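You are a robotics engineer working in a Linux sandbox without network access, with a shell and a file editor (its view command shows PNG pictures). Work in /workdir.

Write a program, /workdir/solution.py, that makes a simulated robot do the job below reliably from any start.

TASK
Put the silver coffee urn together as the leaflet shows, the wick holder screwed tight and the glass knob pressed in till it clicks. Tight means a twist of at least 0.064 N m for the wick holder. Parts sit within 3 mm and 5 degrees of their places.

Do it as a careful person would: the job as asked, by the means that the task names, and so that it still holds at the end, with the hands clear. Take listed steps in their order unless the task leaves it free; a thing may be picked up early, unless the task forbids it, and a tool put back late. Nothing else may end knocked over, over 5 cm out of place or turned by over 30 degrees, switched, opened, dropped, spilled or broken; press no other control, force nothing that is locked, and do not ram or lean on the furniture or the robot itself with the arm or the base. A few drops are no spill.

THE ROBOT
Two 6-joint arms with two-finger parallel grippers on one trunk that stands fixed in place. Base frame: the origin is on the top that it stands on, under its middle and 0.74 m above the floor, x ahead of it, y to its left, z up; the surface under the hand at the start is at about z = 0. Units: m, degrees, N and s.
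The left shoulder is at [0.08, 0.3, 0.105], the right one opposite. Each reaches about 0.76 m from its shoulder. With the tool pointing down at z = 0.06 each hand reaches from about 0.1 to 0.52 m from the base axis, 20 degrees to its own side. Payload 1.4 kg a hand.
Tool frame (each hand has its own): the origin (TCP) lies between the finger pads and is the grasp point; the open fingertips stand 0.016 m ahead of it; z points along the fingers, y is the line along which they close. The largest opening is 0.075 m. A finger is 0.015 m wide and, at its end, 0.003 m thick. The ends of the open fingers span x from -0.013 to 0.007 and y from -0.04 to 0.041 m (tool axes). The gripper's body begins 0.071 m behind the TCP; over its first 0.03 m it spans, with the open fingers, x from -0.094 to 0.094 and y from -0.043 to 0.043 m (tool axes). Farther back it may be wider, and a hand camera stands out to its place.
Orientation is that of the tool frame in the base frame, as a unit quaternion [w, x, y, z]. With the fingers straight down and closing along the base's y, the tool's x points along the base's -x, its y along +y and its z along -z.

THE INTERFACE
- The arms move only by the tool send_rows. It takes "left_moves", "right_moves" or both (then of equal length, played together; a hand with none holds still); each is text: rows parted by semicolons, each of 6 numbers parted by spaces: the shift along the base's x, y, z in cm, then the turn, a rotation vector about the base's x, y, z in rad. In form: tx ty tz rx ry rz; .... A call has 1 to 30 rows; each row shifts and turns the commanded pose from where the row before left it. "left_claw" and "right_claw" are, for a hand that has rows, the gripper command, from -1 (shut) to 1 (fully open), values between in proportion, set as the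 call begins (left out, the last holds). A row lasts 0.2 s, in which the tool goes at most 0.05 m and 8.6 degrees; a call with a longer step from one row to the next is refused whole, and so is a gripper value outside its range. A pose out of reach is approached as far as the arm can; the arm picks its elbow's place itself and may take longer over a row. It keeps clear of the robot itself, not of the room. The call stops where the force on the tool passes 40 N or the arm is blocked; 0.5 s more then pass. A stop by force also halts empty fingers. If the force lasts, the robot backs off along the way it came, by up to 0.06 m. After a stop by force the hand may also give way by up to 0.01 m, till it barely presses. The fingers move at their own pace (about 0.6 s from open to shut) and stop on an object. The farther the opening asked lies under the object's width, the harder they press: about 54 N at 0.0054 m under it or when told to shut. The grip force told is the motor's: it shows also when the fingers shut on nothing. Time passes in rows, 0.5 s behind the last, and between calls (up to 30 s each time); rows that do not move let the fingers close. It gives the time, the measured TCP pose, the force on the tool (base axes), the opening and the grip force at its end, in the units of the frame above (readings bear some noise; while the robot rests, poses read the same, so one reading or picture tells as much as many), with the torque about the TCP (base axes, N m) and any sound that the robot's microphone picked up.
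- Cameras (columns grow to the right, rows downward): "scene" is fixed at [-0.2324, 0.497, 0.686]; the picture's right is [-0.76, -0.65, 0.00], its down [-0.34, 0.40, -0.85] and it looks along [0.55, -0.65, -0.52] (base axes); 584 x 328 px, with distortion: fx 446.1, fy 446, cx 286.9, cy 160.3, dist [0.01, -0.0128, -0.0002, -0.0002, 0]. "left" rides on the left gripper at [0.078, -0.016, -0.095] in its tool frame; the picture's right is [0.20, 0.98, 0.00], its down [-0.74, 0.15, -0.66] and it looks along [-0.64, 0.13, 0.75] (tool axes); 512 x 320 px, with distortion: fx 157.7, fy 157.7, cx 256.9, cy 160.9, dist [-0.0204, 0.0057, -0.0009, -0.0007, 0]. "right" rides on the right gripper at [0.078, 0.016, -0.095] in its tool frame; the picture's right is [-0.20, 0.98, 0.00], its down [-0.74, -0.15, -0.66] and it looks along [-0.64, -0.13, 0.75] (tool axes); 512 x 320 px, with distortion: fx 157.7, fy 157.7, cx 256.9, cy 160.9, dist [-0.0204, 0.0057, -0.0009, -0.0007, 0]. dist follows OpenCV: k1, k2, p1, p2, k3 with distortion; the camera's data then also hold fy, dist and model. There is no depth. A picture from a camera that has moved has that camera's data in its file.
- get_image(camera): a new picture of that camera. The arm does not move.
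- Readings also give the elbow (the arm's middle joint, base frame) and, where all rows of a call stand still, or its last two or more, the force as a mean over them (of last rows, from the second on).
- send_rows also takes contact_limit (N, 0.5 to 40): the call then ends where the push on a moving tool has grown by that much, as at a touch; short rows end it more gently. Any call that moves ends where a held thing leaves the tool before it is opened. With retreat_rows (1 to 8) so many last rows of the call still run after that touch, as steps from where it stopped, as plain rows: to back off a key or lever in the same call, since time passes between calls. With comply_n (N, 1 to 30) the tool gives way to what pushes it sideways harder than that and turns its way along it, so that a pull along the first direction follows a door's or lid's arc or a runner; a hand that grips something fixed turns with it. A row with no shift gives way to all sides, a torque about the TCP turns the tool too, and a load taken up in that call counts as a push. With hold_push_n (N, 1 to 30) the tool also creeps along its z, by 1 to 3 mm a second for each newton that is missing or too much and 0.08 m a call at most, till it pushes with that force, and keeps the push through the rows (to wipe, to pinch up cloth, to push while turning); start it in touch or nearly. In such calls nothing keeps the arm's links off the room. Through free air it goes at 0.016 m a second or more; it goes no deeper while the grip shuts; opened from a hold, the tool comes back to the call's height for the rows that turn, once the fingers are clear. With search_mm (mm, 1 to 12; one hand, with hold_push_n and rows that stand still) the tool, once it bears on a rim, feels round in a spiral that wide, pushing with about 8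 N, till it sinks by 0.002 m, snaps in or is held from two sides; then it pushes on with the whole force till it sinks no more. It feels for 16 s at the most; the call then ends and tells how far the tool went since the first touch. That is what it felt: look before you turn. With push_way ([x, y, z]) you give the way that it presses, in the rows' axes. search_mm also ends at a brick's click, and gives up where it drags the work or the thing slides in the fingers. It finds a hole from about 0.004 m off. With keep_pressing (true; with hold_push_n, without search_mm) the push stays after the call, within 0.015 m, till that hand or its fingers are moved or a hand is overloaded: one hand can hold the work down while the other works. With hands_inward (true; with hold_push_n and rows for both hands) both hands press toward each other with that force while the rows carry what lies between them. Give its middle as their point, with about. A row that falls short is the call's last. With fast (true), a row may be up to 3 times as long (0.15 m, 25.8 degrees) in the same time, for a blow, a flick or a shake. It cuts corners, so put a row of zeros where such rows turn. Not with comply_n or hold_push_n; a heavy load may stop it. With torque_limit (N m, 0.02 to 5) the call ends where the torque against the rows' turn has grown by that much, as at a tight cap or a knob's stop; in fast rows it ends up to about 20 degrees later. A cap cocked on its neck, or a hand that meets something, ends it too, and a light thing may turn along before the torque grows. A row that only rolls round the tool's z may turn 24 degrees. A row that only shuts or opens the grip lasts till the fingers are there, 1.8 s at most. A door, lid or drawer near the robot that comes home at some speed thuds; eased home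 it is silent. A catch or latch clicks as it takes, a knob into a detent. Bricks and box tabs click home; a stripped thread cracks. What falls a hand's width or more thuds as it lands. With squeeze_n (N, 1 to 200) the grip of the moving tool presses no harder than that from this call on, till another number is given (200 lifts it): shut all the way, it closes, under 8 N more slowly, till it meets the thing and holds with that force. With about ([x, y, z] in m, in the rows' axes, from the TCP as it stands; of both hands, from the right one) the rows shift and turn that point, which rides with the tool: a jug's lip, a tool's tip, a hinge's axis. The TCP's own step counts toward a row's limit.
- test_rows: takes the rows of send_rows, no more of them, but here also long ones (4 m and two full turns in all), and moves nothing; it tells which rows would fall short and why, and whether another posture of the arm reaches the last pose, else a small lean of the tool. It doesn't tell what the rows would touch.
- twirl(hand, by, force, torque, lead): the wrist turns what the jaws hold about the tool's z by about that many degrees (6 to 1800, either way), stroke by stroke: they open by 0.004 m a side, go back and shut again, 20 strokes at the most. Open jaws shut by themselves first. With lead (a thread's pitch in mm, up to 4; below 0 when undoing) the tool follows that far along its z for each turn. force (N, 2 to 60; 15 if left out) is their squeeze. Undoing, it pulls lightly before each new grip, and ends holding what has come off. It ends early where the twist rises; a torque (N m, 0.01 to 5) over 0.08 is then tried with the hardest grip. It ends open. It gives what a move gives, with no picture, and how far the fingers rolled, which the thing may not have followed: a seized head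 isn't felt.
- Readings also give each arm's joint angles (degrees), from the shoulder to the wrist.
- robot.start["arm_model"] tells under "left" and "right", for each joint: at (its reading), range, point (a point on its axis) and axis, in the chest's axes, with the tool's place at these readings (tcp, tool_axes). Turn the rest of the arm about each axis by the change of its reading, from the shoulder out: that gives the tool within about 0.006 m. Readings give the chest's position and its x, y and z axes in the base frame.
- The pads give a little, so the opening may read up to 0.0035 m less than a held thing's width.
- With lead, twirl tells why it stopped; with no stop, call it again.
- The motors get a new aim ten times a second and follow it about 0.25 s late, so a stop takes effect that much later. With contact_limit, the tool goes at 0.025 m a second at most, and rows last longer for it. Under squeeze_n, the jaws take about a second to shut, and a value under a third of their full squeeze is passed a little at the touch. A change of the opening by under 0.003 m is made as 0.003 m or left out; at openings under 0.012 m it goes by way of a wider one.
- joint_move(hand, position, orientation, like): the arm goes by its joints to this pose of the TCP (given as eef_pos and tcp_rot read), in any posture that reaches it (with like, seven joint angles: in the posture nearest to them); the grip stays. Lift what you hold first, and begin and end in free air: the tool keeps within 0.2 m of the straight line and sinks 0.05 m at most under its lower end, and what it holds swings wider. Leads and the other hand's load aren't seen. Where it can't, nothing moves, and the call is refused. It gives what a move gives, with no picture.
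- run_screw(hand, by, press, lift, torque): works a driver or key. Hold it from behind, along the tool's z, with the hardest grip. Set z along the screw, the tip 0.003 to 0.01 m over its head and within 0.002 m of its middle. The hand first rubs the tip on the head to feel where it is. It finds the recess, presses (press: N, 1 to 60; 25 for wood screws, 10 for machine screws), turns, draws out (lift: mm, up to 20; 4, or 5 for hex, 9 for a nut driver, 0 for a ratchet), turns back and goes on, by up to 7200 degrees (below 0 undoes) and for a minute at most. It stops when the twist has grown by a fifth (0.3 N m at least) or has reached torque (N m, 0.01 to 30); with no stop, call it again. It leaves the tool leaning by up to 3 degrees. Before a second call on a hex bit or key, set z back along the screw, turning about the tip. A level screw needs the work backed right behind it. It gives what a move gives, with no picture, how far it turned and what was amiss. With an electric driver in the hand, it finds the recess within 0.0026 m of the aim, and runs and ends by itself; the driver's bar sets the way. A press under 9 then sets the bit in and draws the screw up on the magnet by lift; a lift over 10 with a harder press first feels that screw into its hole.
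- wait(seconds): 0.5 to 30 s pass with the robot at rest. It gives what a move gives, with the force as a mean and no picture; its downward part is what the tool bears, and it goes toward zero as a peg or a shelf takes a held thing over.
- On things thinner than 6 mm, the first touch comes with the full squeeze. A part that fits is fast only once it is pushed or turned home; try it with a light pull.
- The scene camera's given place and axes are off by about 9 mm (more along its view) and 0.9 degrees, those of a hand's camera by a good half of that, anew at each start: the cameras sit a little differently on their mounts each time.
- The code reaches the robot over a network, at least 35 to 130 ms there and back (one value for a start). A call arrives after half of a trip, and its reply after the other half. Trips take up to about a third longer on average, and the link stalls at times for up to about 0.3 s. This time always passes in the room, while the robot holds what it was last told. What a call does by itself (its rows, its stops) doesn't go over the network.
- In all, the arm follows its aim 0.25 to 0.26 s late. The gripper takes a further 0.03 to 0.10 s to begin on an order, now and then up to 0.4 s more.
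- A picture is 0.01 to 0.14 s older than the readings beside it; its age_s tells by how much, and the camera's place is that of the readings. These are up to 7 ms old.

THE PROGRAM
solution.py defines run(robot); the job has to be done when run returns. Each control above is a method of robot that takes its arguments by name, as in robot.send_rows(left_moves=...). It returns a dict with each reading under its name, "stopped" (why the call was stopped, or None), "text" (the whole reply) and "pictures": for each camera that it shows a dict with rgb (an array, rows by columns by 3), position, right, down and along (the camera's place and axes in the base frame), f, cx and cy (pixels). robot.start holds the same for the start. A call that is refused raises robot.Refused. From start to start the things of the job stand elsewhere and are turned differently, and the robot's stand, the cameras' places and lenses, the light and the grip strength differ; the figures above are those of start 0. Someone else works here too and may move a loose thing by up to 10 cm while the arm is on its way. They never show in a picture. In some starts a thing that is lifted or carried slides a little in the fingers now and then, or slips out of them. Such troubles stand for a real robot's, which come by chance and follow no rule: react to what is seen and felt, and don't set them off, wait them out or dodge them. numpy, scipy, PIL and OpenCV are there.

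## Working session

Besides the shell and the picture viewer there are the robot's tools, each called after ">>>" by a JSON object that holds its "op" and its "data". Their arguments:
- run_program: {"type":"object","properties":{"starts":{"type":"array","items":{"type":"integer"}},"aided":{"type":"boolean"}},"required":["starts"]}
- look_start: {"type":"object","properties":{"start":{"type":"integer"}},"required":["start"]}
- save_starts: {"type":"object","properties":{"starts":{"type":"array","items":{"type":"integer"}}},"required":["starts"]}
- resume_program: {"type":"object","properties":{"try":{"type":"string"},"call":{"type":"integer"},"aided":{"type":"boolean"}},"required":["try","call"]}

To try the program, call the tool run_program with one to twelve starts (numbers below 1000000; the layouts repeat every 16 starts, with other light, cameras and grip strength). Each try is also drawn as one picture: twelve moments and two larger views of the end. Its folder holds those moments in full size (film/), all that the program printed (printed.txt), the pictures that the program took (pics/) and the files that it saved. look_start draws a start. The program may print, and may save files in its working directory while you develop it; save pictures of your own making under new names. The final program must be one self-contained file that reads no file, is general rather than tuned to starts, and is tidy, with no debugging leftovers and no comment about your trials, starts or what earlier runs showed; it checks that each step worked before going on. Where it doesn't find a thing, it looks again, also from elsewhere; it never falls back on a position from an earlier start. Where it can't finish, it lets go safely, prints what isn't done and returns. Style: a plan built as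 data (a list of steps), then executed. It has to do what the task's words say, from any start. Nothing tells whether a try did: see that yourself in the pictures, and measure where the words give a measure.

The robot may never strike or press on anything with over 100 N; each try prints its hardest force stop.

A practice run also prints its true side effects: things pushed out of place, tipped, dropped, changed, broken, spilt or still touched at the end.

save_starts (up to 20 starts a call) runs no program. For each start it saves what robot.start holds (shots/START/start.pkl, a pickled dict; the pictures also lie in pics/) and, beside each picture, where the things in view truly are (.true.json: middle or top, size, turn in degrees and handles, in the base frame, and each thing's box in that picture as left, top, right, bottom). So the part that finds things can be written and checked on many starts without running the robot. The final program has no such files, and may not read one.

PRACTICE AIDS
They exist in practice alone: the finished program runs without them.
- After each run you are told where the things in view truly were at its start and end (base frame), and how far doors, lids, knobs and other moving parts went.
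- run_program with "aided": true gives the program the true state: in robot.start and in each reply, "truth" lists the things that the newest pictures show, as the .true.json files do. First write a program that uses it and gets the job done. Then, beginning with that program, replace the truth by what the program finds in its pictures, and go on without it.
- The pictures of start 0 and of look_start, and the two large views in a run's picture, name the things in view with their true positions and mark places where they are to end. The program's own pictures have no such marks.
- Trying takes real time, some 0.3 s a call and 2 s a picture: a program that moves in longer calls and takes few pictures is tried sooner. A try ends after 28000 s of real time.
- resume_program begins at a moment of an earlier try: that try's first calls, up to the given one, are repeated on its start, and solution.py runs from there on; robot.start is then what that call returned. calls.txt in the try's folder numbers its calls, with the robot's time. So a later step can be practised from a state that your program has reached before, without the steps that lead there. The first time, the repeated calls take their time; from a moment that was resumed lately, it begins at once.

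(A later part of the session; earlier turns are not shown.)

```bash
cd /workdir; cat dev/hand.py dev/scene.py
```

```text
from scan import *  #DEV

# --------------------------------------------------------------------- arms
WIDEST = 0.075
STIFFNESS = np.array([1.4, 1.4, 1.4, 0.175, 0.175, 0.175])
ROW_GRAIN = np.repeat([0.0001, np.radians(0.01)], 3)
# A fading tremor (degrees) that frees the joints from their friction while it hardly moves the tool.
TREMOR = np.outer(np.r_[np.linspace(0.8, 0.2, 10), 0] * (-1.0)**np.arange(11), (0.6, 1, -1, 1, -1, 1))


class Trouble(Exception):
    """A step did not go as planned."""


class Link:
    """The robot's calls, its last reading and the sounds that it has heard."""

    def __init__(self, robot):
        self.robot, self.reading, self.sounds = robot, robot.start, ""
        self.hands = {name: Hand(self, name) for name in SIDE}

    def send(self, **order):
        self.reading = self.listen(self.robot.send_rows(**order))
        for hand in self.hands.values():
            hand.update()
        return self.reading

    def picture(self, camera):
        return self.listen(self.robot.get_image(camera=camera))["pictures"][camera]

    def listen(self, reply):
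        self.sounds += f" {reply.get('heard', '')}"
        return reply


class Hand:
    """One arm: where it truly is, what it holds, and the moves that it can make."""

    def __init__(self, link, name):
        self.link, self.name, self.model = link, name, ArmModel(name, link.reading)
        self.motors = motor_angles(link.reading, name)
        self.aim, self.command = self.motors.copy(), forward(name, self.motors)
        self.flank, self.trim = np.zeros(6), np.zeros(6)
        self.held, self.hold = None, None

    def update(self):
        motors = motor_angles(self.link.reading, self.name)
        moved = motors - self.motors
        self.motors, self.flank = motors, np.clip(self.flank + np.where(np.abs(moved) > 0.08, moved / 0.14, 0), -1, 1)

    @property
    def load(self):
        return (MASS[self.held], apply(self.hold, SHAPES[self.held].middle)) if self.held else NO_LOAD

    @property
    def joints(self):
        return self.motors + self.model.bend(gravity_torques(self.name, self.motors, self.load), self.flank)

    @property
    def tool(self):
        return self.pose_at(self.joints)

    @property
    def width(self):
        return self.link.reading[self.name + "_grip_width"]

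    @property
    def lag(self):
        """How far the tool is from its command."""
        return pose_gap(forward(self.name, self.motors), forward(self.name, self.aim))

    @property
    def twist(self):
        return self.link.reading[self.name + "_ft_torque"][2]

    def holds(self, name):
        span = GRIPS[name].span / 1000
        return max(span - 0.0045, span / 2) < self.width < span + 0.004

    def pose_at(self, joints):
        return self.model.foot @ forward(self.name, joints)

    def room(self, joints):
        """Degrees left to the nearest joint stop."""
        motors = joints - self.model.params[OFFSET]
        return np.min([motors - JOINT_RANGE[:, 0], JOINT_RANGE[:, 1] - motors])

    def solve(self, tool, room=1.0):
        joints = solve_joints(self.name, inverse(self.model.foot) @ tool)
        return joints if joints is not None and self.room(joints) >= room else None

    def reach(self, tool):
        joints = self.solve(tool, 0)
        if joints is None:
            raise Trouble(f"a pose is out of the {self.name} arm's reach")
        return joints

    def bearing(self, point):
        x, y, _ = np.asarray(point) - arm_base(self.name)
        return np.degrees(np.arctan2(y, x))

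    def polar(self, inward, radius, height, turn, pitch, roll=0.0):
        """A tool pose about the arm's base, mirrored for the two sides."""
        sign = -SIDE[self.name]
        place = arm_base(self.name) * (1, 1, 0) + rot("z", sign * inward) @ (radius, 0, height)
        return frame(tool_axes(sign * (inward + turn), pitch) @ rot("z", sign * roll), place)

    def arc(self, start, end, step=0.025):
        """Joint angles from start to end, in steps of one row."""
        poses = [forward(self.name, q) for q in np.linspace(start, end, 5)]
        gaps = np.array([pose_gap(a, b) for a, b in zip(poses, poses[1:])])
        rows = 4 * max(np.linalg.norm(gaps[:, :3], axis=1).max() / step, np.linalg.norm(gaps[:, 3:], axis=1).max() / (4 * step))
        return list(np.linspace(start, end, int(rows) + 2)[1:])

    def line(self, start, end, step=0.008):
        """Joint angles that take the tool straight from pose to pose, or None."""
        gap = pose_gap(end, start)
        shares = np.linspace(0, 1, int(max(np.linalg.norm(gap[:3]) / step, np.linalg.norm(gap[3:]) / 0.08)) + 2)[1:]
        path = [self.solve(frame(from_rotvec(s * gap[3:]) @ start[:3, :3], start[:3, 3] + s * gap[:3]), 0) for s in shares]
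        return None if any(q is None for q in path) else path

    def aim_for(self, joints):
        """The command under which the arm comes to rest at these true joint angles."""
        torques = gravity_torques(self.name, joints, self.load)
        droop = (torques - gravity_torques(self.name, joints, NO_LOAD)) / STIFFNESS
        return joints - self.model.bend(torques, 0) - droop + self.trim

    def rows(self, aims):
        """The rows that lead through these motor angles, and the commanded pose that they end in."""
        command, rows = self.command, []
        for aim in aims:
            step = np.rint(pose_gap(forward(self.name, aim), command) / ROW_GRAIN) * ROW_GRAIN
            command = frame(from_rotvec(step[3:]) @ command[:3, :3], command[:3, 3] + step[:3])
            rows.append(" ".join(f"{value:.7f}" for value in step * np.repeat([100, 1], 3)))
        return {self.name + "_moves": ";".join(rows)}, command

    def allows(self, start, end):
        """Whether the robot would let the arm go from start to end, so near to its own body."""
        aims = np.vstack([np.linspace(self.aim, self.aim_for(start), 11)[1:], np.linspace(self.aim_for(start), self.aim_for(end), 11)[1:]])
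        verdict = self.link.robot.test_rows(**self.rows(aims)[0])["text"]
        return all(int(row) <= 10 for row in re.findall(r"\d+", verdict.split("(")[0]))

    def send(self, aims, width=None, **options):
        """Commands motor angles row by row."""
        rows, command = self.rows(aims)
        if width is not None:
            options[self.name + "_claw"] = 2 * min(width, WIDEST) / WIDEST - 1
        reply = self.link.send(**rows, **options)
        self.aim, self.command = np.array(aims[-1]), command
        note_call(self, rows | options)  #LOG
        if reply["stopped"] or "out of reach" in reply["text"]:
            self.aim, self.command = self.motors.copy(), forward(self.name, self.motors)
            raise Trouble(f"the {self.name} arm has stopped: {reply['stopped'] or 'out of reach'}")

    def follow(self, path, **options):
        if path is None:
            raise Trouble("a pose is out of the arm's reach")
        aims = [self.aim_for(joints) for joints in path]
        aims = self.arc(self.aim, aims[0], 0.033)[:-1] + aims
        for first in range(0, len(aims), 30):
            self.send(aims[first:first + 30], **options)

    def steer(self, goal, **options):
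        self.follow(self.line(self.tool, goal), **options)

    def glide(self, goal):
        """A short, slow move that ends with the joints free of friction; returns what is left to the goal."""
        aim = self.aim_for(self.reach(goal))
        way = self.arc(self.aim, aim, 0.005)[-19:]
        self.send(way[:-1] + list(aim + TREMOR))
        self.flank = np.zeros(6)
        return pose_gap(goal, self.tool)[:3]

    def settle(self, goal, tolerance=0.0005, tries=6):
        """Trims the command until the tool stands at the goal."""
        for attempt in range(tries):
            gap = self.glide(goal)
            if np.linalg.norm(gap * (1, 1, 0.5)) < tolerance or np.linalg.norm(gap) > 0.012:
                break
            self.trim += (0.5 if attempt else 0.9) * (self.reach(goal) - self.joints)
        return gap

    def leaning(self, joints, push):
        """By how much the motors have to be commanded on for the tool to push straight down (N)."""
        return np.degrees(jacobian(self.name, joints, forward(self.name, joints)[:3, 3])[2]) * -push / STIFFNESS

    def ease(self):
        """Takes the command back to where the tool is."""
        self.send(self.arc(self.aim, self.motors, 0.01))

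    def grip(self, width, **options):
        self.send([self.aim], width, **options)

    def look(self):
        return prepare(View(self.link.picture(self.name), self.model, self.motors, self.flank, self.load, self.width))
from hand import *  #DEV

# ---------------------------------------------------------------- the table
LOOSE = np.array([0.01, 0.01, 0.01, 0.2, 0.2, 0.2])
KNOWN = np.array([0.001, 0.001, 0.0007, 0.012, 0.012, 0.012])
WORK_AREA = (0.08, -0.75), (0.5, 0.55)
BY_SIZE = ("pot", "stand", "lid", "basket", "spreader", "burner", "stem", "wick holder", "knob")
TOPPLED = {"knob": (53, 90)}
CONVINCING = 0.3


def middle_of(name, pose):
    return apply(pose, SHAPES[name].middle)


def tipped(name, pose, tilt, bearing):
    """The pose tipped about the part's middle."""
    middle = middle_of(name, pose)
    return frame(rot("z", bearing) @ rot("y", tilt) @ rot("z", -bearing), middle) @ frame(None, -middle) @ pose


def hand_body(hand, width):
    """Points on the hand, in the tool's frame, and the radius of the ball round each."""
    levels = np.array([16, 11, 6, 0, -7, -15, -24, -36, -50, -70]) / 1000
    points = [PALM, np.array([[x, y, -0.071] for x in (-0.094, -0.06, -0.025, 0.012) for y in (-0.045, -0.015, 0.015, 0.045)])]
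    for side in (-1, 1):
        corners = finger_corners(width, side)[::-1].reshape(len(FINGER_SECTIONS), 12)
        rings = np.column_stack([np.interp(levels, corners[:, 2], column) for column in corners.T]).reshape(-1, 4, 3)
        points += [rings.reshape(-1, 3), (rings[:, :2] + rings[:, 2:]).reshape(-1, 3) / 2]
    points, camera = np.vstack(points), hand.model.mount[:3, 3]
    balls = [(*camera, 0.02), (0.05, camera[1], -0.108, 0.01), (0.025, camera[1], -0.118, 0.012), (-0.044, 0, -0.125, 0.045), (-0.044, 0, -0.17, 0.045)]
    return np.vstack([points, np.array(balls)[:, :3]]), np.r_[np.zeros(len(points)), np.array(balls)[:, 3]]


def distance_to_bar(points, start, end):
    way = end - start
    share = np.clip((points - start) @ way / (way @ way), 0, 1)
    return np.linalg.norm(points - start - share[:, None] * way, axis=1)


class Scene:
    """Where the parts are believed to be."""

    def __init__(self):
        self.poses, self.table = {}, 0.0

    def screens(self, name):
        return [(SHAPES[other], pose) for other, pose in self.poses.items() if other != name]

    def taken(self, name, pose):
        """Whether another part already fills that place."""
        skin = apply(pose, SHAPES[name].skin)
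        for shape, other in self.screens(name):
            apart = np.linalg.norm((middle_of(name, pose) - apply(other, shape.middle))[:2])
            if apart < 0.7 * (shape.radius + SHAPES[name].radius) or shape.distance(apply(inverse(other), skin)).min() < -0.004:
                return True
        return False

    def fit(self, name, guesses, views, spread=LOOSE):
        """The best fit from several guesses at a part's pose."""
        shape, screens = SHAPES[name], self.screens(name)
        fits = [Fit(shape, guess, views, spread, screens) for guess in guesses]
        best = max(fits, key=lambda fit: fit.score - 0.02 * (fit is not fits[0]))
        return Fit(shape, best.pose, views, spread, screens)

    def variants(self, name, pose):
        """A part standing there, leaning on an edge, or fallen over."""
        guesses = [pose] + [tipped(name, pose, 14, bearing) for bearing in range(0, 360, 60)]
        return guesses + [tipped(name, pose, tilt, bearing) for tilt in TOPPLED.get(name, ()) for bearing in range(0, 360, 45)]

    def search(self, name, views, tiles, levels):
        """The best fit of a part anywhere on the tiles, or None."""
        found = [item for level in levels for item in scan(name, frame(None, level * UP), tiles)]
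        fits = []
        for _, pose in sorted(found, key=lambda item: -item[0]):
            nearest = best_views(views, middle_of(name, pose), 5, 0.5)
            if nearest and not self.taken(name, pose):
                fit = self.fit(name, [pose], nearest)
                fit.views, fit.start = nearest, pose
                fits.append(fit)
            if len(fits) == 5:
                break
        if not fits:
            return None
        best = max(fits, key=lambda fit: fit.score * min(1.0, 2 * tint_score(name, fit.pose, fit.views)[0]))
        fit = self.fit(name, [best.pose] + self.variants(name, best.start)[1:], best.views)
        note("search", name, [round(f.score, 2) for f in fits], round(fit.score, 2), fit.pose[:3, 3] * 1000, round(slant(fit.pose), 1))  #LOG
        if name in FOLD:
            fit.pose = fit_turn(SHAPES[name], fit.pose, best_views(views, middle_of(name, fit.pose), 10, 0.5), range(0, FOLD[name], 3))
        return fit if fit.score > CONVINCING else None

    def gaps(self, hand, path, width, carried=None, ignore=()):
        """The least distance, along a path, from the hand and what it carries to each obstacle."""
        body, radius = hand_body(hand, width)
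        if carried:
            name, hold = carried
            body, radius = np.vstack([body, apply(hold, SHAPES[name].skin)]), np.r_[radius, SHAPES[name].skin_radius]
        clouds = [apply(hand.pose_at(joints), body) for joints in path]
        base = arm_base(hand.name)
        own = min(np.min(distance_to_bar(cloud, base, links(hand.name, joints)[1][:3, 3]) - radius) for cloud, joints in zip(clouds, path))
        points, radius = np.vstack(clouds), np.tile(radius, len(path))
        back = max([0.425] + [middle_of(n, p)[0] + SHAPES[n].radius + 0.005 for n, p in self.poses.items()])
        gaps = [own - 0.04, np.min(distance_to_bar(points, base, base * (1, 1, 0)) - radius) - 0.055,
                np.min(np.hypot(points[:, 0], points[:, 1]) - radius) - 0.055,
                np.min(points[:, 2] - radius) - self.table - BOARD,
                np.min(back + 0.3 * points[:, 2] - points[:, 0] - radius)]
        for name, pose in self.poses.items():
            near = np.sum((points - middle_of(name, pose))**2, 1) < (radius + SHAPES[name].radius + SHAPES[name].height / 2 + 0.06)**2
            if name in ignore or not near.any():
                gaps.append(0.06)
            else:
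                gaps.append(np.min(SHAPES[name].distance(apply(inverse(pose), points[near])) - radius[near]))
        return np.minimum(gaps, 0.06)
```

```bash
cd /workdir; cat dev/plan.py dev/harness.py dev/x1.py dev/x6.py
```

```text
from scene import *  #DEV

# ----------------------------------------------------------------- planning
Grip = namedtuple("Grip", "span height depth offset pitch squeeze")
# In mm: the width gripped, the height of the grip on the part, how far past the TCP it lies on the pads and how far
# from the part's axis; then the best pitch of the fingers (degrees) and the squeeze (N).
GRIPS = {
    "burner": Grip(44.8, 12.5, 11.5, 0, 5, 30),
    "wick holder": Grip(26, 6.5, 12, 0, 0, 30),
    "stand": Grip(5.5, 56, 5, 33.2, 10, 200),
    "pot": Grip(3.2, 81, 3, 41.3, 20, 200),
    "stem": Grip(5.2, 81, 8, 0, 35, 200),
    "basket": Grip(13, 25, 8, 0, 30, 200),
    "spreader": Grip(13, 10.5, 12, 0, 20, 200),
    "lid": Grip(26.6, 29.5, 12, 0, 25, 200),
    "knob": Grip(26.6, 15, 11, 0, 25, 30),
}
HOVER, LEEWAY = 0.045, 0.015


def opening(name, slack=0.014):
    return GRIPS[name].span / 1000 + slack


def carried(hand):
    return (hand.held, hand.hold) if hand.held else None


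def route(scene, hand, goal, width):
    """Legs of joint angles that lead to the goal clear of everything."""
    start, load = hand.joints, carried(hand)
    needed = np.minimum(np.minimum(scene.gaps(hand, [start], width, load), scene.gaps(hand, [goal], width, load)) - 0.002, LEEWAY)

    def free(a, b):
        return np.all(scene.gaps(hand, hand.arc(a, b, 0.015), width, load) >= needed) and hand.allows(a, b)

    def length(*stops):
        return np.linalg.norm(np.diff(stops, axis=0) * (3, 3, 3, 1.5, 1, 0.7), axis=1).sum()

    if free(start, goal):
        return [goal]
    random, vias = np.random.default_rng(0), []
    for _ in range(400):
        near = hand.pose_at(start + random.uniform(-0.2, 1.2) * (goal - start))
        heading = hand.bearing(near[:3, 3]) + random.normal(0, 10)
        place = arm_base(hand.name) * (1, 1, 0) + rot("z", heading) @ (random.uniform(0.17, 0.38), 0, random.uniform(0.12, 0.35))
        joints = hand.solve(frame(tool_axes(heading + random.normal(0, 25), random.uniform(0, 55)), place), 3)
        if joints is not None and np.all(scene.gaps(hand, [joints], width, load) >= needed):
            vias.append(joints)
    for via in sorted(vias, key=lambda via: length(start, via, goal))[:80]:
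        if free(start, via) and free(via, goal):
            return [via, goal]
    outward = [via for via in sorted(vias, key=lambda via: length(start, via))[:60] if free(start, via)]
    inward = [via for via in sorted(vias, key=lambda via: length(via, goal))[:60] if free(via, goal)]
    for first, second in sorted(product(outward, inward), key=lambda pair: length(start, *pair, goal))[:200]:
        if free(first, second):
            return [first, second, goal]
    raise Trouble(f"the {hand.name} arm has no clear way")


def strain(scene, hand, tool, rise, width, load=None, ignore=()):
    """How awkward it is for the hand to come straight down to a pose; infinite if it can't."""
    path = [hand.solve(lifted(tool, height), 2.5) for height in (rise, 0)]
    if any(joints is None for joints in path):
        return np.inf
    path = hand.line(lifted(tool, rise), tool, 0.012)
    gaps = scene.gaps(hand, path, width, load, ignore) if path else np.zeros(1)
    if gaps.min() < 0.0005:
        return np.inf
    crowding = np.sum(np.maximum(1 - gaps / 0.015, 0)**2)
    return 3 * crowding + 2 * max(1 - min(map(hand.room, path)) / 10, 0)**2 + (path[-1][4] / 45)**2 + (path[-1][5] / 100)**2


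def allowed(hand, tool, rise):
    """Whether the robot would let the hand come down to a pose, with a little to spare."""
    inward = -0.004 * rot("z", hand.bearing(tool[:3, 3]))[:, 0]
    ends = [hand.solve(frame(None, inward + height * UP) @ tool, 0) for height in (rise, -0.004)]
    return all(joints is not None for joints in ends) and hand.allows(*ends)


def grasp_pose(name, spin, pitch, side):
    """The tool's pose in the part's frame."""
    grip = GRIPS[name]
    on_part = frame(rot("z", spin)) @ frame(tool_axes(0, pitch), (0, side * grip.offset / 1000, grip.height / 1000))
    return on_part @ frame(None, (0.001, 0, -grip.depth / 1000))


def best_placing(scene, hand, name, hold, targets, rise):
    """The least strain of setting a part down at one of the targets, and that target."""
    others = Scene()
    others.poses, others.table = {n: p for n, p in scene.poses.items() if n != name}, scene.table
    costs = [strain(others, hand, target @ inverse(hold), rise, opening(name, 0.009)) for target in targets]
    for k in np.argsort(costs):
        if costs[k] < np.inf and allowed(hand, targets[k] @ inverse(hold), rise):
            return costs[k], targets[k]
    return np.inf, None


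def best_grasp(scene, hand, name, targets, rise):
    """The grasp that suits both taking a part and setting it down at one of the targets, or None."""
    grip, pose, options = GRIPS[name], scene.poses[name], []
    if slant(pose) < 35:
        pitches, spins = grip.pitch + np.arange(-15, 21, 5), np.arange(0, 360, 10)
    else:
        lowest = np.degrees(np.arctan2(-pose[2, 1], -pose[2, 0]))
        pitches, spins = np.arange(-60, 101, 10), lowest + np.array([0, 180])
    for side, pitch in product((1, -1) if grip.offset else (1,), pitches):
        grasps = [grasp_pose(name, spin, pitch, side) for spin in spins]
        costs = [strain(scene, hand, pose @ grasp, HOVER, opening(name)) + np.log1p(((pitch - grip.pitch) / 15)**2) for grasp in grasps]
        options += [(costs[k], grasps[k]) for k in np.argsort(costs)[:8] if costs[k] < np.inf]
    best = np.inf, None
    for cost, grasp in sorted(options, key=lambda option: option[0]):
        if cost < best[0] - 0.3 and allowed(hand, pose @ grasp, HOVER):
            total = cost + best_placing(scene, hand, name, inverse(grasp), targets, rise)[0]
            best = (total, grasp) if total < best[0] else best
    return best[1]


def stations(scene, hand, name, wishes, width, nearest):
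    """Joint angles from which the hand's camera has a good look at a part, one set for each wished turn and pitch."""
    shape, pose, options = SHAPES[name], scene.poses[name], []
    top = middle_of(name, pose) + 0.3 * shape.height * UP
    marks = apply(pose, shape.skin[::len(shape.skin) // 25])
    for turn, pitch in product(range(-105, 106, 15), range(-40, 60, 10)):
        axes = tool_axes(hand.bearing(top) + turn, pitch)
        for distance in nearest + np.array([0, 0.012, 0.025, 0.05, 0.08]):
            joints = hand.solve(frame(axes, top - distance * axes[:, 2]), 3)
            if joints is not None and scene.gaps(hand, [joints], width).min() > LEEWAY:
                eye = (hand.pose_at(joints) @ hand.model.mount)[:3, 3]
                hidden = np.any([other.blocks(apply(inverse(place), marks), apply(inverse(place), eye)) for other, place in scene.screens(name)
                                 if np.linalg.norm(place[:2, 3] - top[:2]) < 0.15] + [np.zeros(len(marks), bool)], 0)
                options.append((turn, pitch, 4 * hidden.mean() + 15 * distance, joints))
                break
    chosen = []
    for turn, pitch in wishes:
        options.sort(key=lambda option: option[2] + ((option[0] - turn) / 20)**2 + ((option[1] - pitch) / 20)**2)
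        while options and not allowed(hand, hand.pose_at(options[0][3]), 0.004):
            options.pop(0)
        if not options:
            raise Trouble(f"the {hand.name} hand can't get a look at the {name}")
        chosen.append(options.pop(0)[3])
    return chosen
from job import *  #DEV
import pickle, os, sys, time, traceback
np.set_printoptions(precision=1, suppress=True, linewidth=200, legacy='1.25')
LOG = open('log.txt', 'w'); os.makedirs('ov', exist_ok=True)
TRUE = {'plinth':'urn plinth','burner':'spirit burner','wick holder':'wick holder','stand':'urn stand','pot':'urn pot','stem':'pump stem','basket':'coffee basket','spreader':'spreader plate','lid':'urn lid','knob':'glass knob'}
class Spy:
    def __init__(s, robot, calls=0):
        s.robot, s.start, s.Refused, s.calls = robot, robot.start, robot.Refused, calls; s.truth = {}; s.time = 0; s.see(robot.start)
    def see(s, r):
        s.time = r.get('time_s', s.time)
        for t in r.get('truth', None) or []: s.truth[t['name']] = dict(t, call=s.calls)
        return r
    def __getattr__(s, k):
        f = getattr(s.robot, k)
        def call(**kw):
            r = f(**kw); s.calls += 1; return s.see(r)
        return call
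SPY = None; FITS = []
def note(*a): print(f'[{SPY.calls} {SPY.time:.0f}s]', ' '.join(' '.join(map(str, a)).split(' ')).replace('   ', ' ').replace('  ', ' '), file=LOG, flush=True)
PLAIN = {'stopped','text','time_s','pictures','truth','chest position','chest axes'}
def note_call(hand, options):
    r = hand.link.reading; n = hand.name
    extra = {k: v for k, v in r.items() if k not in PLAIN and not k.startswith(('left_', 'right_')) and 'allow a turn' not in k}
    extra = {k: v for k, v in extra.items() if not k.startswith(('stopped in', 'stops so far'))}
    if extra or r['stopped'] or 'leant' in r['text']: note('  !!', r['stopped'], extra, 'LEANT' * ('leant' in r['text']))
    print(SPY.calls, n, 'rows', options[n + '_moves'].count(';') + 1, {k: v for k, v in options.items() if 'moves' not in k}, 'tcp', hand.tool[:3, 3] * 1000, 'lag', hand.lag[:3] * 1000, 'F', r[n + '_force'], 'T', r[n + '_ft_torque'], 'w', r[n + '_grip_width'], r[n + '_grasp_force'], file=CALLS, flush=True)
    with open('calls.pkl', 'ab') as f: pickle.dump(dict(call=SPY.calls, hand=n, aim=hand.aim, motors=hand.motors, wrench=np.r_[r[n + '_force'], r[n + '_ft_torque']], stopped=r['stopped'], held=hand.held), f)
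CALLS = open('moves.txt', 'w')
def note_gap(hand, goal):
    r = hand.link.reading; n = hand.name
    note('   gap', pose_gap(hand.tool, goal)[:3] * 1000, 'lag', hand.lag[:3] * 1000, 'F', r[n + '_force'], 'T', r[n + '_ft_torque'], 'w', r[n + '_grip_width'])
def peek(*names):
    if SPY.truth: SPY.get_image(camera='scene'); note('      ', *[truth_of(n) for n in names])
def weigh(hand):
    hand.glide(hand.tool); q = hand.joints
    unit_ = (gravity_torques(hand.name, q, (1, hand.load[1])) - gravity_torques(hand.name, q, NO_LOAD)) / STIFFNESS
    lag = hand.motors - hand.aim
    return round(float(unit_ @ lag / (unit_ @ unit_)), 3), np.round(lag, 2).tolist(), np.round(unit_, 1).tolist()
def truth_of(name):
    t = SPY.truth.get(TRUE[name])
    return '' if not t else f"true@{t['call']} {np.array(t['centre']) * 1000} yaw {t['yaw']} tilt {t['tilt']}"
def overlay(v, shape, pose, eye, text, size=256):
    c = apply(inverse(eye) @ pose, shape.middle); p = v.pixels(c); h = max(30, 1.3 * np.hypot(shape.radius, shape.height / 2) * v.focal[0] / max(c[2], .03)); s = size / (2 * h)
    A = np.array([[-s, 0, size / 2 + s * p[0]], [0, -s, size / 2 + s * p[1]]])
    im = cv2.warpAffine((255 * (v.rgb / 255.)**.8).astype(np.uint8), A, (size, size), flags=cv2.INTER_CUBIC)
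    P, T, w = outline(shape, pose, v, eye)
    if len(P):
        m = match_edges(v, inverse(eye) @ pose, P, T, 0.8)[2]
        for q, mm in zip(v.pixels(apply(inverse(eye) @ pose, P)) @ A[:, :2].T + A[:, 2], m): cv2.circle(im, tuple(np.int32(q * 8)), 6, (int(255 * (1 - mm)), int(255 * min(1, mm * 1.5)), 0), -1, cv2.LINE_AA, 3)
    cv2.putText(im, text, (3, 12), 0, 0.42, (255, 255, 0), 1, cv2.LINE_AA)
    return im
def slim(v): return {k: x for k, x in vars(v).items() if k not in ('tensor', 'clues', 'usable', 'hidden', 'arm')} | dict(hand=v.arm.name)
def note_fit(job, tag, name, fit, views, before):
    held = tag == 'held'; g = pose_gap(fit.pose, before)
    note(tag, name, 'score %.2f' % fit.score, (fit.merits / (fit.sizes + 10) * 100).round(), 'at', fit.pose[:3, 3] * 1000, 'tilt %.1f' % slant(fit.pose), 'moved', g[:3] * 1000, np.degrees(g[3:]), '' if held else truth_of(name))
    k = len(FITS); FITS.append(k)
    for i, v in enumerate(views):
        cv2.imwrite(f'ov/{SPY.calls:04d}_{k:03d}_{i}.jpg', overlay(v, SHAPES[name], fit.pose, v.arm.mount if held else v.pose, f'{SPY.calls} {tag} {name} {fit.score:.2f}')[..., ::-1])
    with open('fits.pkl', 'ab') as f: pickle.dump(dict(call=SPY.calls, tag=tag, name=name, pose=fit.pose, before=before, views=[slim(v) for v in views], poses=dict(job.scene.poses), truth=dict(SPY.truth), table=job.scene.table,
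        held={h.name: (h.held, h.hold) for h in job.hands}), f)
def note_survey(job, views):
    for n, p in job.scene.poses.items(): note(' ', n, middle_of(n, p) * 1000, 'tilt %.1f' % slant(p), truth_of(n))
    pickle.dump(dict(views=[slim(v) for v in views], arms={h.name: vars(h.model) for h in job.hands}, poses=job.scene.poses, table=job.scene.table, truth=dict(SPY.truth)), open('survey.pkl', 'wb'))
def note_seat(job, name, base, gap, tilt):
    if np.linalg.norm(gap) < 0.03: note('SEAT', name, gap * 1000, 'tilt %.1f' % tilt, truth_of(name), '|', truth_of(base))
def checkpoint(job, tag, **extra):
    state = dict(calls=SPY.calls, extra=extra, scene=vars(job.scene), job={k: v for k, v in vars(job).items() if k not in ('link', 'scene', 'hands')},
                 hands={h.name: ({k: v for k, v in vars(h).items() if k not in ('link', 'model')}, vars(h.model)) for h in job.hands}, truth=SPY.truth)
    pickle.dump(state, open(f'ck_{SPY.calls}.pkl', 'wb')); note('CHECKPOINT', tag)
def begin(robot, path=None):
    global SPY
    SPY = Spy(robot)
    if not path: return Job(SPY), {}
    state = pickle.load(open(path, 'rb')); SPY.calls = state['calls']; SPY.truth = state['truth']
    job = Job.__new__(Job); job.link = Link.__new__(Link); job.link.robot, job.link.reading = SPY, robot.start; job.link.hands = {}; job.link.sounds = ''
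    job.scene = Scene(); vars(job.scene).update(state['scene']); vars(job).update(state['job'])
    for n, (h, m) in state['hands'].items():
        hand = job.link.hands[n] = Hand.__new__(Hand); vars(hand).update(h); hand.link = job.link; hand.model = ArmModel.__new__(ArmModel); vars(hand.model).update(m)
    job.hands = list(job.link.hands.values())
    return job, state['extra']
def run(robot):
    job, _ = begin(robot)
    try:
        job.survey(); checkpoint(job, 'survey')
        for action, name in PLAN:
            job.perform(action, name); checkpoint(job, action + ' ' + name)
        for hand in job.hands: job.park(hand)
        note('DONE')
    except Exception: note(traceback.format_exc()[-1200:])
def knob_trials(job, count):
    scene = job.scene; name = 'knob'; rng = np.random.default_rng(int(abs(scene.poses['plinth'][0, 3]) * 1e6)); out = []
    peek(name); off = middle_of(name, scene.poses[name]) - SPY.truth[TRUE[name]]['centre']
    home = scene.poses['plinth'][1, 3] < -0.2
    for k in range(count):
        try:
            peek(name); c = np.array(SPY.truth[TRUE[name]]['centre']) + off
            scene.poses[name] = frame(None, c - 0.0135 * UP); hand = job.hands_by_distance(c)[0]; job.engage(hand); views = []
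            for q in stations(scene, hand, name, ((-65, 40), (-20, 40), (25, 40), (70, 40), (0, 10), (0, -30)), WIDEST, 0.016):
                job.go(hand, q, WIDEST); views.append(hand.look())
            fit = Fit(SHAPES[name], scene.poses[name], views, np.r_[[0.01] * 3, [1e-4] * 3], scene.screens(name)); fit = Fit(SHAPES[name], fit.pose, views, np.r_[[0.01] * 3, [1e-4] * 3], scene.screens(name))
            note_fit(job, 'trial', name, fit, views, scene.poses[name])
            if fit.score > 0.25: off = middle_of(name, fit.pose) - SPY.truth[TRUE[name]]['centre']
            c = np.array(SPY.truth[TRUE[name]]['centre']) + off; scene.poses[name] = frame(None, c - 0.0135 * UP)
            table = scene.table; scene.table = min(table, c[2] - 0.0135 - BOARD)
            way = rng.choice([-1, 1], p=[0.3, 0.7])
            def pick(point, wish, rise):
                opts = []
                for t in range(300):
                    pitch = rng.uniform(-40, 48); tool = frame(tool_axes(hand.bearing(point) + rng.normal(0, 35), pitch), point) @ frame(None, (0.001, 0, -0.011))
                    if strain(scene, hand, tool, rise, 0.046, ignore=[name]) < 5: opts.append((abs(pitch - wish), tool))
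                return next(t for _, t in sorted(opts, key=lambda o: o[0]) if allowed(hand, t, rise))
            tool = pick(c, -35 if way > 0 else 45, 0.04)
            job.go(hand, hand.reach(lifted(tool, 0.04)), 0.046); hand.settle(tool, 0.001, 2); hand.grip(0.0, squeeze_n=30); w = hand.width
            job.move(hand, lifted(tool, 0.03))
            bare = rng.random() < 0.25 and not home
            spot = (np.array([0.3, -0.32, 0.0135]) + rng.uniform(-1, 1, 3) * (0.04, 0.02, 0) if bare else np.array([0.3, -0.545 if home else -0.15, 0.0215]) + rng.uniform(-1, 1, 3) * (0.06, 0.06, 0)) + (off[0], off[1], table)
            scene.table = min(table, spot[2] - 0.0135 - BOARD); scene.poses.pop(name)
            goal = pick(spot, rng.uniform(20, 48) if way > 0 else rng.uniform(-40, 0), 0.03); scene.table = table
            job.go(hand, hand.reach(lifted(goal, 0.03))); views = [hand.look()]
            hand.settle(lifted(goal, 0.006), 0.001, 2); left = job.descend(hand, goal, 0.006); hand.ease(); hand.grip(0.046); job.move(hand, lifted(goal, 0.04)); hand.trim = np.zeros(6)
            note('TRIAL width %.1f' % (w * 1000), 'pitch %.0f -> %.0f' % (180 - slant(tool), 180 - slant(goal)), 'left %.1f' % (left * 1000), truth_of(name))
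        except Exception: note(traceback.format_exc()[-600:])
def run(robot):
    job, _ = begin(robot)
    try:
        job.survey(); checkpoint(job, 'survey')
        for action, name in PLAN[:-2]:
            job.perform(action, name); checkpoint(job, action + ' ' + name)
        note('DONE')
    except Exception: note(traceback.format_exc()[-1200:])
    try: knob_trials(job, 7)
    except Exception: note(traceback.format_exc()[-1200:])
```

```bash
cd /workdir; cat dev/job.py
```

```text
from plan import *  #DEV

# ------------------------------------------------------------------ the job
PLAN = [
    ("place", "burner"),
    ("place", "wick holder"),
    ("screw", "wick holder"),
    ("place", "stand"),
    ("place", "pot"),
    ("place", "stem"),
    ("place", "basket"),
    ("place", "spreader"),
    ("place", "lid"),
    ("place", "knob"),
    ("press", "knob"),
]
Seat = namedtuple("Seat", "base height entry clear")
# The part that gives a seat its place. Then, in mm: the seat's height over that part's foot, the lift from the seat
# at which the close fit begins, and the lift at which the part is free to move sideways.
SEATS = {
    "burner": Seat("plinth", 8, 6, 6),
    "wick holder": Seat("burner", 25.3, 5, 5),
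    "stand": Seat("plinth", 8, 6, 44),
    "pot": Seat("stand", 55.7, 5, 5),
    "stem": Seat("pot", 5.5, 9, 83),
    "basket": Seat("pot", 45.5, 49, 49),
    "spreader": Seat("pot", 77.8, 17, 17),
    "lid": Seat("pot", 82.7, 5, 12),
    "knob": Seat("lid", 28, 5, 5),
}
THREAD, PITCH, TIGHT, ROLL_FRICTION = 720, 0.002, 0.064, 0.065
PROBES = [np.zeros(3)] + [radius * rot("z", angle)[0] for radius, count in ((0.0014, 6), (0.0027, 8)) for angle in np.arange(count) * 360 / count]
# Tool poses about an arm's base: degrees inward, radius, height, then turn, pitch and roll of the tool.
SWEEP = [(0, 0.30, 0.155, 0, 6), (-20, 0.29, 0.16, 20, 8), (-25, 0.20, 0.165, 10, 3), (0, 0.18, 0.165, 0, 3), (25, 0.18, 0.165, 0, 3),
         (50, 0.19, 0.165, -5, 3), (55, 0.29, 0.16, -15, 8), (28, 0.30, 0.16, 0, 8), (28, 0.30, 0.20, -25, 25), (50, 0.32, 0.22, -45, 35, 10),
         (55, 0.26, 0.26, -35, 42, -20), (30, 0.24, 0.28, -10, 42, -25), (5, 0.23, 0.25, 25, 35, -10), (-15, 0.26, 0.22, 40, 35, 15),
         (-5, 0.32, 0.2, 25, 50, 30), (10, 0.31, 0.28, 0, 55, 10), (35, 0.34, 0.2, -15, 55, -15), (20, 0.26, 0.18, 10, 25, 20)]
OUTER_SWEEP = [(-65, 0.29, 0.16, 20, 8), (-45, 0.2, 0.165, 0, 3), (-40, 0.29, 0.16, -10, 8)]
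PARKING = [(-20, 0.2, 0.17, 0, 5), (-45, 0.22, 0.17, 0, 5), (45, 0.22, 0.17, 0, 5), (-60, 0.22, 0.17, 0, 5)]
IN_HAND = np.array([0.001, 0.001, 0.001, 0.03, 0.04, 0.03])
FINGERTIP = np.array([0.004, 0.0, 0.016])
ATTEMPTS = 6


class Job:
    def __init__(self, robot):
        self.link, self.scene = Link(robot), Scene()
        self.hands, self.built = list(self.link.hands.values()), ["plinth"]
        self.last_seen, self.spots, self.turned = {}, [], 0

    # -- getting about

    def go(self, hand, joints, width=None):
        for stop in route(self.scene, hand, joints, max(width or 0, hand.width)):
            hand.follow(hand.arc(hand.joints, stop), width=width)

    def move(self, hand, goal):
        """Straight to a pose, the last of the way slowly."""
        gap = pose_gap(hand.tool, goal)[:3]
        if np.linalg.norm(gap) > 0.03:
            hand.steer(frame(None, 0.01 * unit(gap)) @ goal)
        return hand.glide(goal)

    def park(self, hand):
        for place in PARKING:
            joints = hand.solve(hand.polar(*place))
            if joints is not None and self.scene.gaps(hand, [joints], hand.width).min() > 0.04:
                if np.abs(joints - hand.joints).max() > 2:
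                    self.go(hand, joints)
                return

    def engage(self, hand):
        """Leaves the room to one hand."""
        for other in self.hands:
            if other is not hand:
                self.park(other)

    def hands_by_distance(self, point):
        return sorted(self.hands, key=lambda hand: np.linalg.norm(point - arm_base(hand.name)))

    def back_off(self, hand):
        """Straight up until the hand and its load are clear, or as far as the arm can."""
        start, goal = hand.tool, None
        for height in np.arange(0.02, 0.13, 0.005):
            joints = hand.solve(lifted(start, height))
            if joints is None:
                break
            goal = lifted(start, height)
            if self.scene.gaps(hand, [joints], hand.width, carried(hand)).min() > LEEWAY:
                break
        if goal is not None:
            hand.steer(goal)

    # -- looking

    def survey(self):
        views = []
        for hand in self.hands:
            inward = -SIDE[hand.name] * hand.bearing(hand.tool[:3, 3])
            sweep = [(inward, 0.28, 0.16, 0, 6)] + OUTER_SWEEP * int(inward < -45) + SWEEP
            for k, place in enumerate(sweep):
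                hand.follow(hand.arc(hand.joints, hand.solve(hand.polar(*place), -5)), width=WIDEST)
                if k > 0:
                    views.append(hand.look())
            hand.follow(hand.arc(hand.joints, hand.solve(hand.polar(*PARKING[0]))))
        counts = calibrate([hand.model for hand in self.hands], views)
        note("calibrated", counts)  #LOG
        scene, tiles = self.scene, tiles_over(views, *WORK_AREA)
        plinth = scene.search("plinth", views, tiles, (-0.008, -0.003, 0.003, 0.008))
        if not plinth:
            raise Trouble("the plinth is not to be seen")
        scene.poses["plinth"], scene.table = plinth.pose, plinth.pose[2, 3]
        for name in BY_SIZE:
            fit = scene.search(name, views, tiles, [scene.table + BOARD])
            if fit:
                scene.poses[name] = fit.pose
        self.spots = [pose[:3, 3] for name, pose in scene.poses.items() if name != "plinth" and slant(pose) < 4]
        note_survey(self, views)  #LOG

    def search_round(self, name, views, point, reach):
        tiles = tiles_over(views, point[:2] - reach, point[:2] + reach)
        return self.scene.search(name, views, tiles, [self.scene.table + BOARD * level for level in (0, 1)])

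    def find(self, name):
        """Looks for a lost part, from near the place where it was last seen and then from everywhere."""
        point, views = self.last_seen.get(name, self.scene.poses["plinth"][:3, 3]), []
        for hand in self.hands_by_distance(point):
            self.engage(hand)
            stops = [hand.solve(hand.polar(*place)) for place in SWEEP + OUTER_SWEEP[1:]]
            stops = [q for q in stops if q is not None and self.scene.gaps(hand, [q], WIDEST).min() > 0.03]
            stops.sort(key=lambda q: np.linalg.norm(hand.pose_at(q)[:3, 3] - point))
            for k, joints in enumerate(stops, 1):
                self.go(hand, joints, WIDEST)
                views.append(hand.look())
                if k in (4, 9, len(stops)):
                    fit = self.search_round(name, views, point, 0.1 + 0.02 * len(views))
                    if fit:
                        self.scene.poses[name] = fit.pose
                        return
        raise Trouble(f"the {name} is not to be seen")

    def lose(self, name):
        self.last_seen[name] = self.scene.poses.pop(name)[:3, 3]

    def close_views(self, hand, name):
        views, width = [], opening(name)
        for joints in sorted(stations(self.scene, hand, name, ((-40, 15), (40, 15)), width, 0.04 + 0.5 * SHAPES[name].radius), key=lambda q: np.linalg.norm(q - hand.joints)):
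            self.go(hand, joints, width)
            views.append(hand.look())
        return views

    def measure(self, name, views):
        """Fits a part near where it is believed to be; tells how well it fits."""
        pose = self.scene.poses[name]
        fit = self.scene.fit(name, self.scene.variants(name, pose), views)
        if name in FOLD:
            fit.pose = fit_turn(SHAPES[name], fit.pose, views, range(0, FOLD[name], 3))
        note_fit(self, "inspect", name, fit, views, pose)  #LOG
        if fit.score > CONVINCING:
            self.scene.poses[name] = fit.pose
        return fit.score

    def locate(self, name, hand=None):
        """Takes a close look at a part, wherever it has got to; returns the hand that did."""
        for _ in range(3):
            if name not in self.scene.poses:
                self.find(name)
            before = middle_of(name, self.scene.poses[name])
            looker = hand or self.hands_by_distance(before)[0]
            self.engage(looker)
            views = self.close_views(looker, name)
            score = self.measure(name, views)
            other = self.search_round(name, views, before, 0.11) if score < 0.45 else None
            if other and other.score > score + 0.03:
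                self.scene.poses[name] = other.pose
            elif score <= CONVINCING:
                self.lose(name)
                continue
            if np.linalg.norm(middle_of(name, self.scene.poses[name]) - before) < 0.015:
                return looker
        raise Trouble(f"the {name} can't be made out")

    def check_hold(self, hand, view):
        """Sees how the part now lies in the fingers."""
        name = hand.held
        if not hand.holds(name):
            raise Trouble(f"the {name} has slipped out")
        pad = frame(None, (0, 0, GRIPS[name].depth / 1000))
        slides = [np.eye(4)] + [pad @ frame(rot("y", angle), (0, 0, way)) @ inverse(pad)
                                for angle, way in ((0, 0.002), (0, 0.004), (0, 0.007), (-4, 0), (4, 0), (-9, 0), (9, 0), (-16, 0), (16, 0))]
        screens, eye = self.scene.screens(name), hand.model.mount
        if len(outline(SHAPES[name], hand.hold, view, eye, screens)[0]) < 0.6 * len(outline(SHAPES[name], hand.hold, view, eye)[0]):
            return
        fits = [Fit(SHAPES[name], slide @ hand.hold, [view], IN_HAND, screens, held=True) for slide in slides]
        fit = max(fits, key=lambda fit: fit.score - 0.04 * (fit is not fits[0]))
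        note_fit(self, "held", name, fit, [view], hand.hold)  #LOG
        if fit.score > 0.25:
            hand.hold = fit.pose

    def resight(self, hand, target):
        """Corrects the hold, the place of the urn and so the target, from a picture taken with the next part in hand."""
        scene, base, view = self.scene, SEATS[hand.held].base, hand.look()
        self.check_hold(hand, view)
        screens = scene.screens(base) + [(SHAPES[hand.held], view.tool @ hand.hold)]
        fit = Fit(SHAPES[base], scene.poses[base], [view], KNOWN, screens)
        note_fit(self, "base", base, fit, [view], scene.poses[base])  #LOG
        if fit.score < 0.25:
            raise Trouble(f"the {base} is not where it was")
        self.shift_urn(middle_of(base, fit.pose) - middle_of(base, scene.poses[base]))
        target[:3, 3] = self.targets(hand.held)[0][:3, 3]

    def shift_urn(self, shift):
        for name in self.built:
            self.scene.poses[name] = frame(None, shift) @ self.scene.poses[name]

    # -- handling

    def targets(self, name):
        """The poses, turned about the urn's axis, in which a part is home."""
        seat = SEATS[name]
        entry = self.scene.poses[seat.base] @ frame(None, (seat.height + seat.entry) / 1000 * UP)
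        home = lifted(levelled(entry), -seat.entry / 1000)
        return [home @ frame(rot("z", turn)) for turn in range(0, 360, 90 if name == "pot" else 10)]

    def free_spots(self, name):
        """Upright poses on the places where parts have stood."""
        poses = [frame(None, spot) for spot in self.spots]
        return [pose @ frame(rot("z", turn)) for pose in poses if not self.scene.taken(name, pose) for turn in range(0, 360, 30)]

    def close_on(self, hand, name, grasp):
        scene = self.scene
        self.go(hand, hand.reach(lifted(scene.poses[name] @ grasp, HOVER)), opening(name))
        hand.glide(lifted(scene.poses[name] @ grasp, 0.02))
        view = hand.look()
        fit = Fit(SHAPES[name], scene.poses[name], [view], KNOWN, scene.screens(name))
        note_fit(self, "hover", name, fit, [view], scene.poses[name])  #LOG
        if fit.score < 0.25:
            raise Trouble(f"the {name} is not where it was")
        scene.poses[name] = fit.pose
        hand.settle(fit.pose @ grasp, 0.0008, 3)
        hand.grip(0.0, squeeze_n=GRIPS[name].squeeze)
        if not hand.holds(name):
            raise Trouble(f"the fingers have missed the {name}")

    def take(self, hand, name, grasp):
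        note("grasp", name, hand.name, hand.solve(self.scene.poses[name] @ grasp), "pitch %.0f" % (180 - slant(grasp)))  #LOG
        self.close_on(hand, name, grasp)
        hand.held, hand.hold = name, inverse(hand.tool) @ self.scene.poses.pop(name)
        hand.hold[1, 3], self.link.sounds = inverse(grasp)[1, 3], ""
        self.back_off(hand)
        self.check_hold(hand, hand.look())

    def carry(self, hand, targets, rise):
        """Brings the held part over the most convenient of the targets, and returns that one."""
        cost, target = best_placing(self.scene, hand, hand.held, hand.hold, targets, rise)
        if cost == np.inf:
            raise Trouble(f"the {hand.name} hand can't set the {hand.held} down")
        note("placing", hand.held, round(cost, 2), hand.solve(target @ inverse(hand.hold)))  #LOG
        self.go(hand, hand.reach(lifted(target, rise) @ inverse(hand.hold)))
        return target

    def descend(self, hand, goal, lift, entry=0.0):
        """Lowers the hand from a lift over the goal until its load is borne; returns the lift that is left."""
        firm = 0.003 + 0.02 * MASS.get(hand.held, 0)
        while lift > -0.012 - firm:
            lift -= 0.005 if lift > entry - 0.004 or lift < 0.004 else min(0.014, lift + 0.001)
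            borne = -hand.glide(lifted(goal, lift))[2] > firm
            note_gap(hand, goal)  #LOG
            if borne:
                break
        return hand.tool[2, 3] - goal[2, 3]

    def insert(self, hand, target):
        """Lowers the held part into its seat, and feels round for the seat if the part stands on a rim."""
        name = hand.held
        entry = SEATS[name].entry / 1000
        for offset in PROBES:
            goal = frame(None, offset) @ target @ inverse(hand.hold)
            hand.settle(lifted(goal, entry + 0.003), 0.0005)
            note_gap(hand, goal)  #LOG
            left = self.descend(hand, goal, entry + 0.003, entry)
            note("LEFT", name, offset * 1000, round(left * 1000, 1))  #LOG
            if left < min(0.55 * entry, 0.005):
                return
            self.move(hand, lifted(goal, entry + 0.003))
        raise Trouble(f"the {name} doesn't go into its seat")

    def let_go(self, hand):
        name = hand.held
        hand.ease()
        self.scene.poses[name], hand.held, hand.trim = hand.tool @ hand.hold, None, np.zeros(6)
        hand.grip(opening(name, 0.009))
        self.back_off(hand)

    def set_aside(self, hand, targets):
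        goal = self.carry(hand, targets, 0.025) @ inverse(hand.hold)
        hand.settle(lifted(goal, 0.006), 0.001, 3)
        self.descend(hand, goal, 0.006)
        self.let_go(hand)

    def seated(self, name):
        seat, pose = SEATS[name], self.scene.poses[name]
        home = self.scene.poses[seat.base] @ frame(None, seat.height / 1000 * UP)
        gap = middle_of(name, pose) - middle_of(name, home)
        note_seat(self, name, seat.base, gap, slant(pose, home))  #LOG
        return np.linalg.norm(gap[:2]) < 0.004 and gap[2] < 0.0035 and slant(pose, home) < 3 + 0.1 / SHAPES[name].radius

    # -- the steps

    def fetch(self, name, rise):
        """Takes a part so that it can be put in; returns the hand, or None if the part is home already."""
        for _ in range(3):
            hand = self.locate(name)
            if self.seated(name):
                return None
            grasp = best_grasp(self.scene, hand, name, self.targets(name), rise)
            if grasp is not None:
                self.take(hand, name, grasp)
                return hand
            self.stand_up(hand, name)
        raise Trouble(f"the {name} can't be taken the right way")

    def place(self, name):
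        rise, entry = SEATS[name].clear / 1000 + 0.015, SEATS[name].entry / 1000
        hand = self.fetch(name, rise)
        if hand:
            target = self.carry(hand, self.targets(name), rise)
            self.resight(hand, target)
            self.move(hand, lifted(target, entry + 0.004) @ inverse(hand.hold))
            self.resight(hand, target)
            checkpoint(self, name + " brought", target=target)  #LOG
            self.insert(hand, target)
            self.let_go(hand)
            views = self.close_views(hand, name)
            if self.measure(name, views) <= CONVINCING or not self.seated(name):
                raise Trouble(f"the {name} doesn't sit right")
        self.built.append(name)

    def stand_up(self, hand, name):
        """Sets a part down where and how it is easier to take."""
        scene, spots = self.scene, self.free_spots(name)
        pose = scene.poses[name]
        as_it_lies = [spot @ frame(pose[:3, :3], (0, 0, pose[2, 3] - apply(pose, SHAPES[name].skin)[:, 2].min())) for spot in spots]
        outward = [pose for pose in as_it_lies if unit(pose[:2, 2]) @ unit((pose[:3, 3] - arm_base(hand.name))[:2]) > 0.9]
        for targets in (spots, outward):
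            grasp = best_grasp(scene, hand, name, targets, 0.025) if targets else None
            if grasp is not None:
                self.take(hand, name, grasp)
                return self.set_aside(hand, targets)
        raise Trouble(f"there is no way to take the {name}")

    def screw(self, name):
        """Turns the part on, stroke by stroke. A push gives the loose burner the friction to take the twist."""
        scene = self.scene
        hand = self.hands_by_distance(scene.poses[name][:3, 3])[0]
        axis = frame(rot("z", hand.bearing(scene.poses[name][:3, 3])), self.targets(name)[0][:3, 3])
        total = self.turned

        def tool(angle, total):
            return lifted(axis, -PITCH * min(total, THREAD) / 360) @ grasp_pose(name, angle, 0, 1)

        free = [strain(scene, hand, tool(angle, THREAD), 0.03, opening(name, 0.01), ignore=self.built) < np.inf for angle in range(-80, 81, 10)]
        first, last = 10 * ((free[8:] + [False]).index(False) - 1), -10 * ((free[8::-1] + [False]).index(False) - 1)
        if first - last < 60:
            raise Trouble(f"the {hand.name} hand has no room to turn the {name}")
        self.engage(hand)
        self.go(hand, hand.reach(lifted(tool(first, total), 0.03)), opening(name, 0.01))
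        while total < THREAD + 900:
            hand.settle(tool(first, total), 0.001, 3)
            hand.grip(0.0, squeeze_n=200)
            if not hand.holds(name):
                raise Trouble(f"the fingers have missed the {name}")
            push = 6 if total < THREAD - 150 else 16 + max(total - THREAD - 200, 0) / 60
            offset, twists = hand.motors - hand.reach(tool(first, total)), []
            hand.send([hand.motors + hand.leaning(hand.motors, push * share) for share in (0.25, 0.5, 0.75, 1)])
            stride = 20 if push > 6 else first - last
            for angle in range(first, last, -stride):
                turn = min(stride, angle - last)
                path = [hand.reach(tool(angle - a, total + a)) + offset for a in np.linspace(0, turn, turn // 6 + 2)[1:]]
                hand.send([motors + hand.leaning(motors, push) for motors in path])
                total = self.turned = total + turn
                twists.append(hand.twist - ROLL_FRICTION)
                tight = len(twists) >= 4 and np.median(twists[-4:]) > 2 * TIGHT
                if tight:
                    break
            note("stroke", total, push, np.round(twists, 2).tolist(), pose_gap(hand.tool, tool(last, total))[:3] * 1000)  #LOG
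            peek(name, "burner")  #LOG
            hand.ease()
            hand.grip(opening(name, 0.01))
            if tight:
                print(f"the {name} is tight: {np.median(twists[-4:]):.2f} N m after {total} degrees")
                scene.poses[name] = lifted(axis, -PITCH * THREAD / 360)
                return self.back_off(hand)
            hand.follow([hand.reach(tool(a, total)) for a in np.linspace(last, first, (first - last) // 7 + 2)[1:]])
        raise Trouble(f"the {name} doesn't get tight")

    def press(self, name):
        """Pushes on the part's top with shut fingers, ever harder, until it clicks."""
        scene = self.scene
        top = apply(self.targets(name)[0], SHAPES[name].height * UP)
        options = [(strain(scene, hand, tool, 0.025, 0.0, ignore=[name]) + (pitch / 20)**2, hand, tool)
                   for hand in [min(self.hands, key=lambda hand: np.linalg.norm(hand.tool[:3, 3] - top))] for pitch in range(10, 55, 5)
                   for tool in [frame(tool_axes(hand.bearing(top), pitch), top) @ frame(None, -FINGERTIP)]]
        cost, hand, goal = min(options, key=lambda option: option[0])
        if cost == np.inf:
            raise Trouble(f"no hand can press the {name}")
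        self.go(hand, hand.reach(lifted(goal, 0.025)), 0.0)
        hand.settle(lifted(goal, 0.005), 0.0007)
        left = self.descend(hand, goal, 0.005)
        note("TOUCH", round(left * 1000, 1), hand.joints, 180 - slant(goal))  #LOG
        if abs(left) > 0.005:
            raise Trouble(f"the fingers have missed the {name}")
        motors = hand.motors.copy()
        for push in range(4, 38, 3):
            hand.send([motors + hand.leaning(motors, push - less) for less in (1.5, 0)])
            note("N", push); note_gap(hand, goal)  #LOG
            if "snap" in self.link.sounds or "click" in self.link.sounds:
                print(f"the {name} has clicked in at about {push} N")
                break
        else:
            raise Trouble(f"the {name} doesn't click")
        hand.ease()
        self.back_off(hand)
        peek(name, "lid")  #LOG

    def recover(self):
        """Frees the hands after a trouble; what one still holds is set down."""
        for hand in self.hands:
            if hand.held and not hand.holds(hand.held):
                self.last_seen[hand.held], hand.held = (hand.tool @ hand.hold)[:3, 3], None
            if self.scene.gaps(hand, [hand.joints], hand.width, carried(hand)).min() < LEEWAY:
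                hand.ease()
                if not hand.held and hand.width > 0.002:
                    hand.grip(hand.width + 0.008)
                self.back_off(hand)
            if hand.held:
                self.set_aside(hand, self.free_spots(hand.held))

    def perform(self, action, name):
        for attempt in range(ATTEMPTS):
            try:
                if attempt:
                    self.recover()
                return getattr(self, action)(name)
            except Trouble as trouble:
                print(f"{action} {name}: {trouble}")
                note("TROUBLE", action, name, trouble); peek(name); checkpoint(self, "trouble")  #LOG
        raise Trouble(f"{ATTEMPTS} attempts have failed")
```

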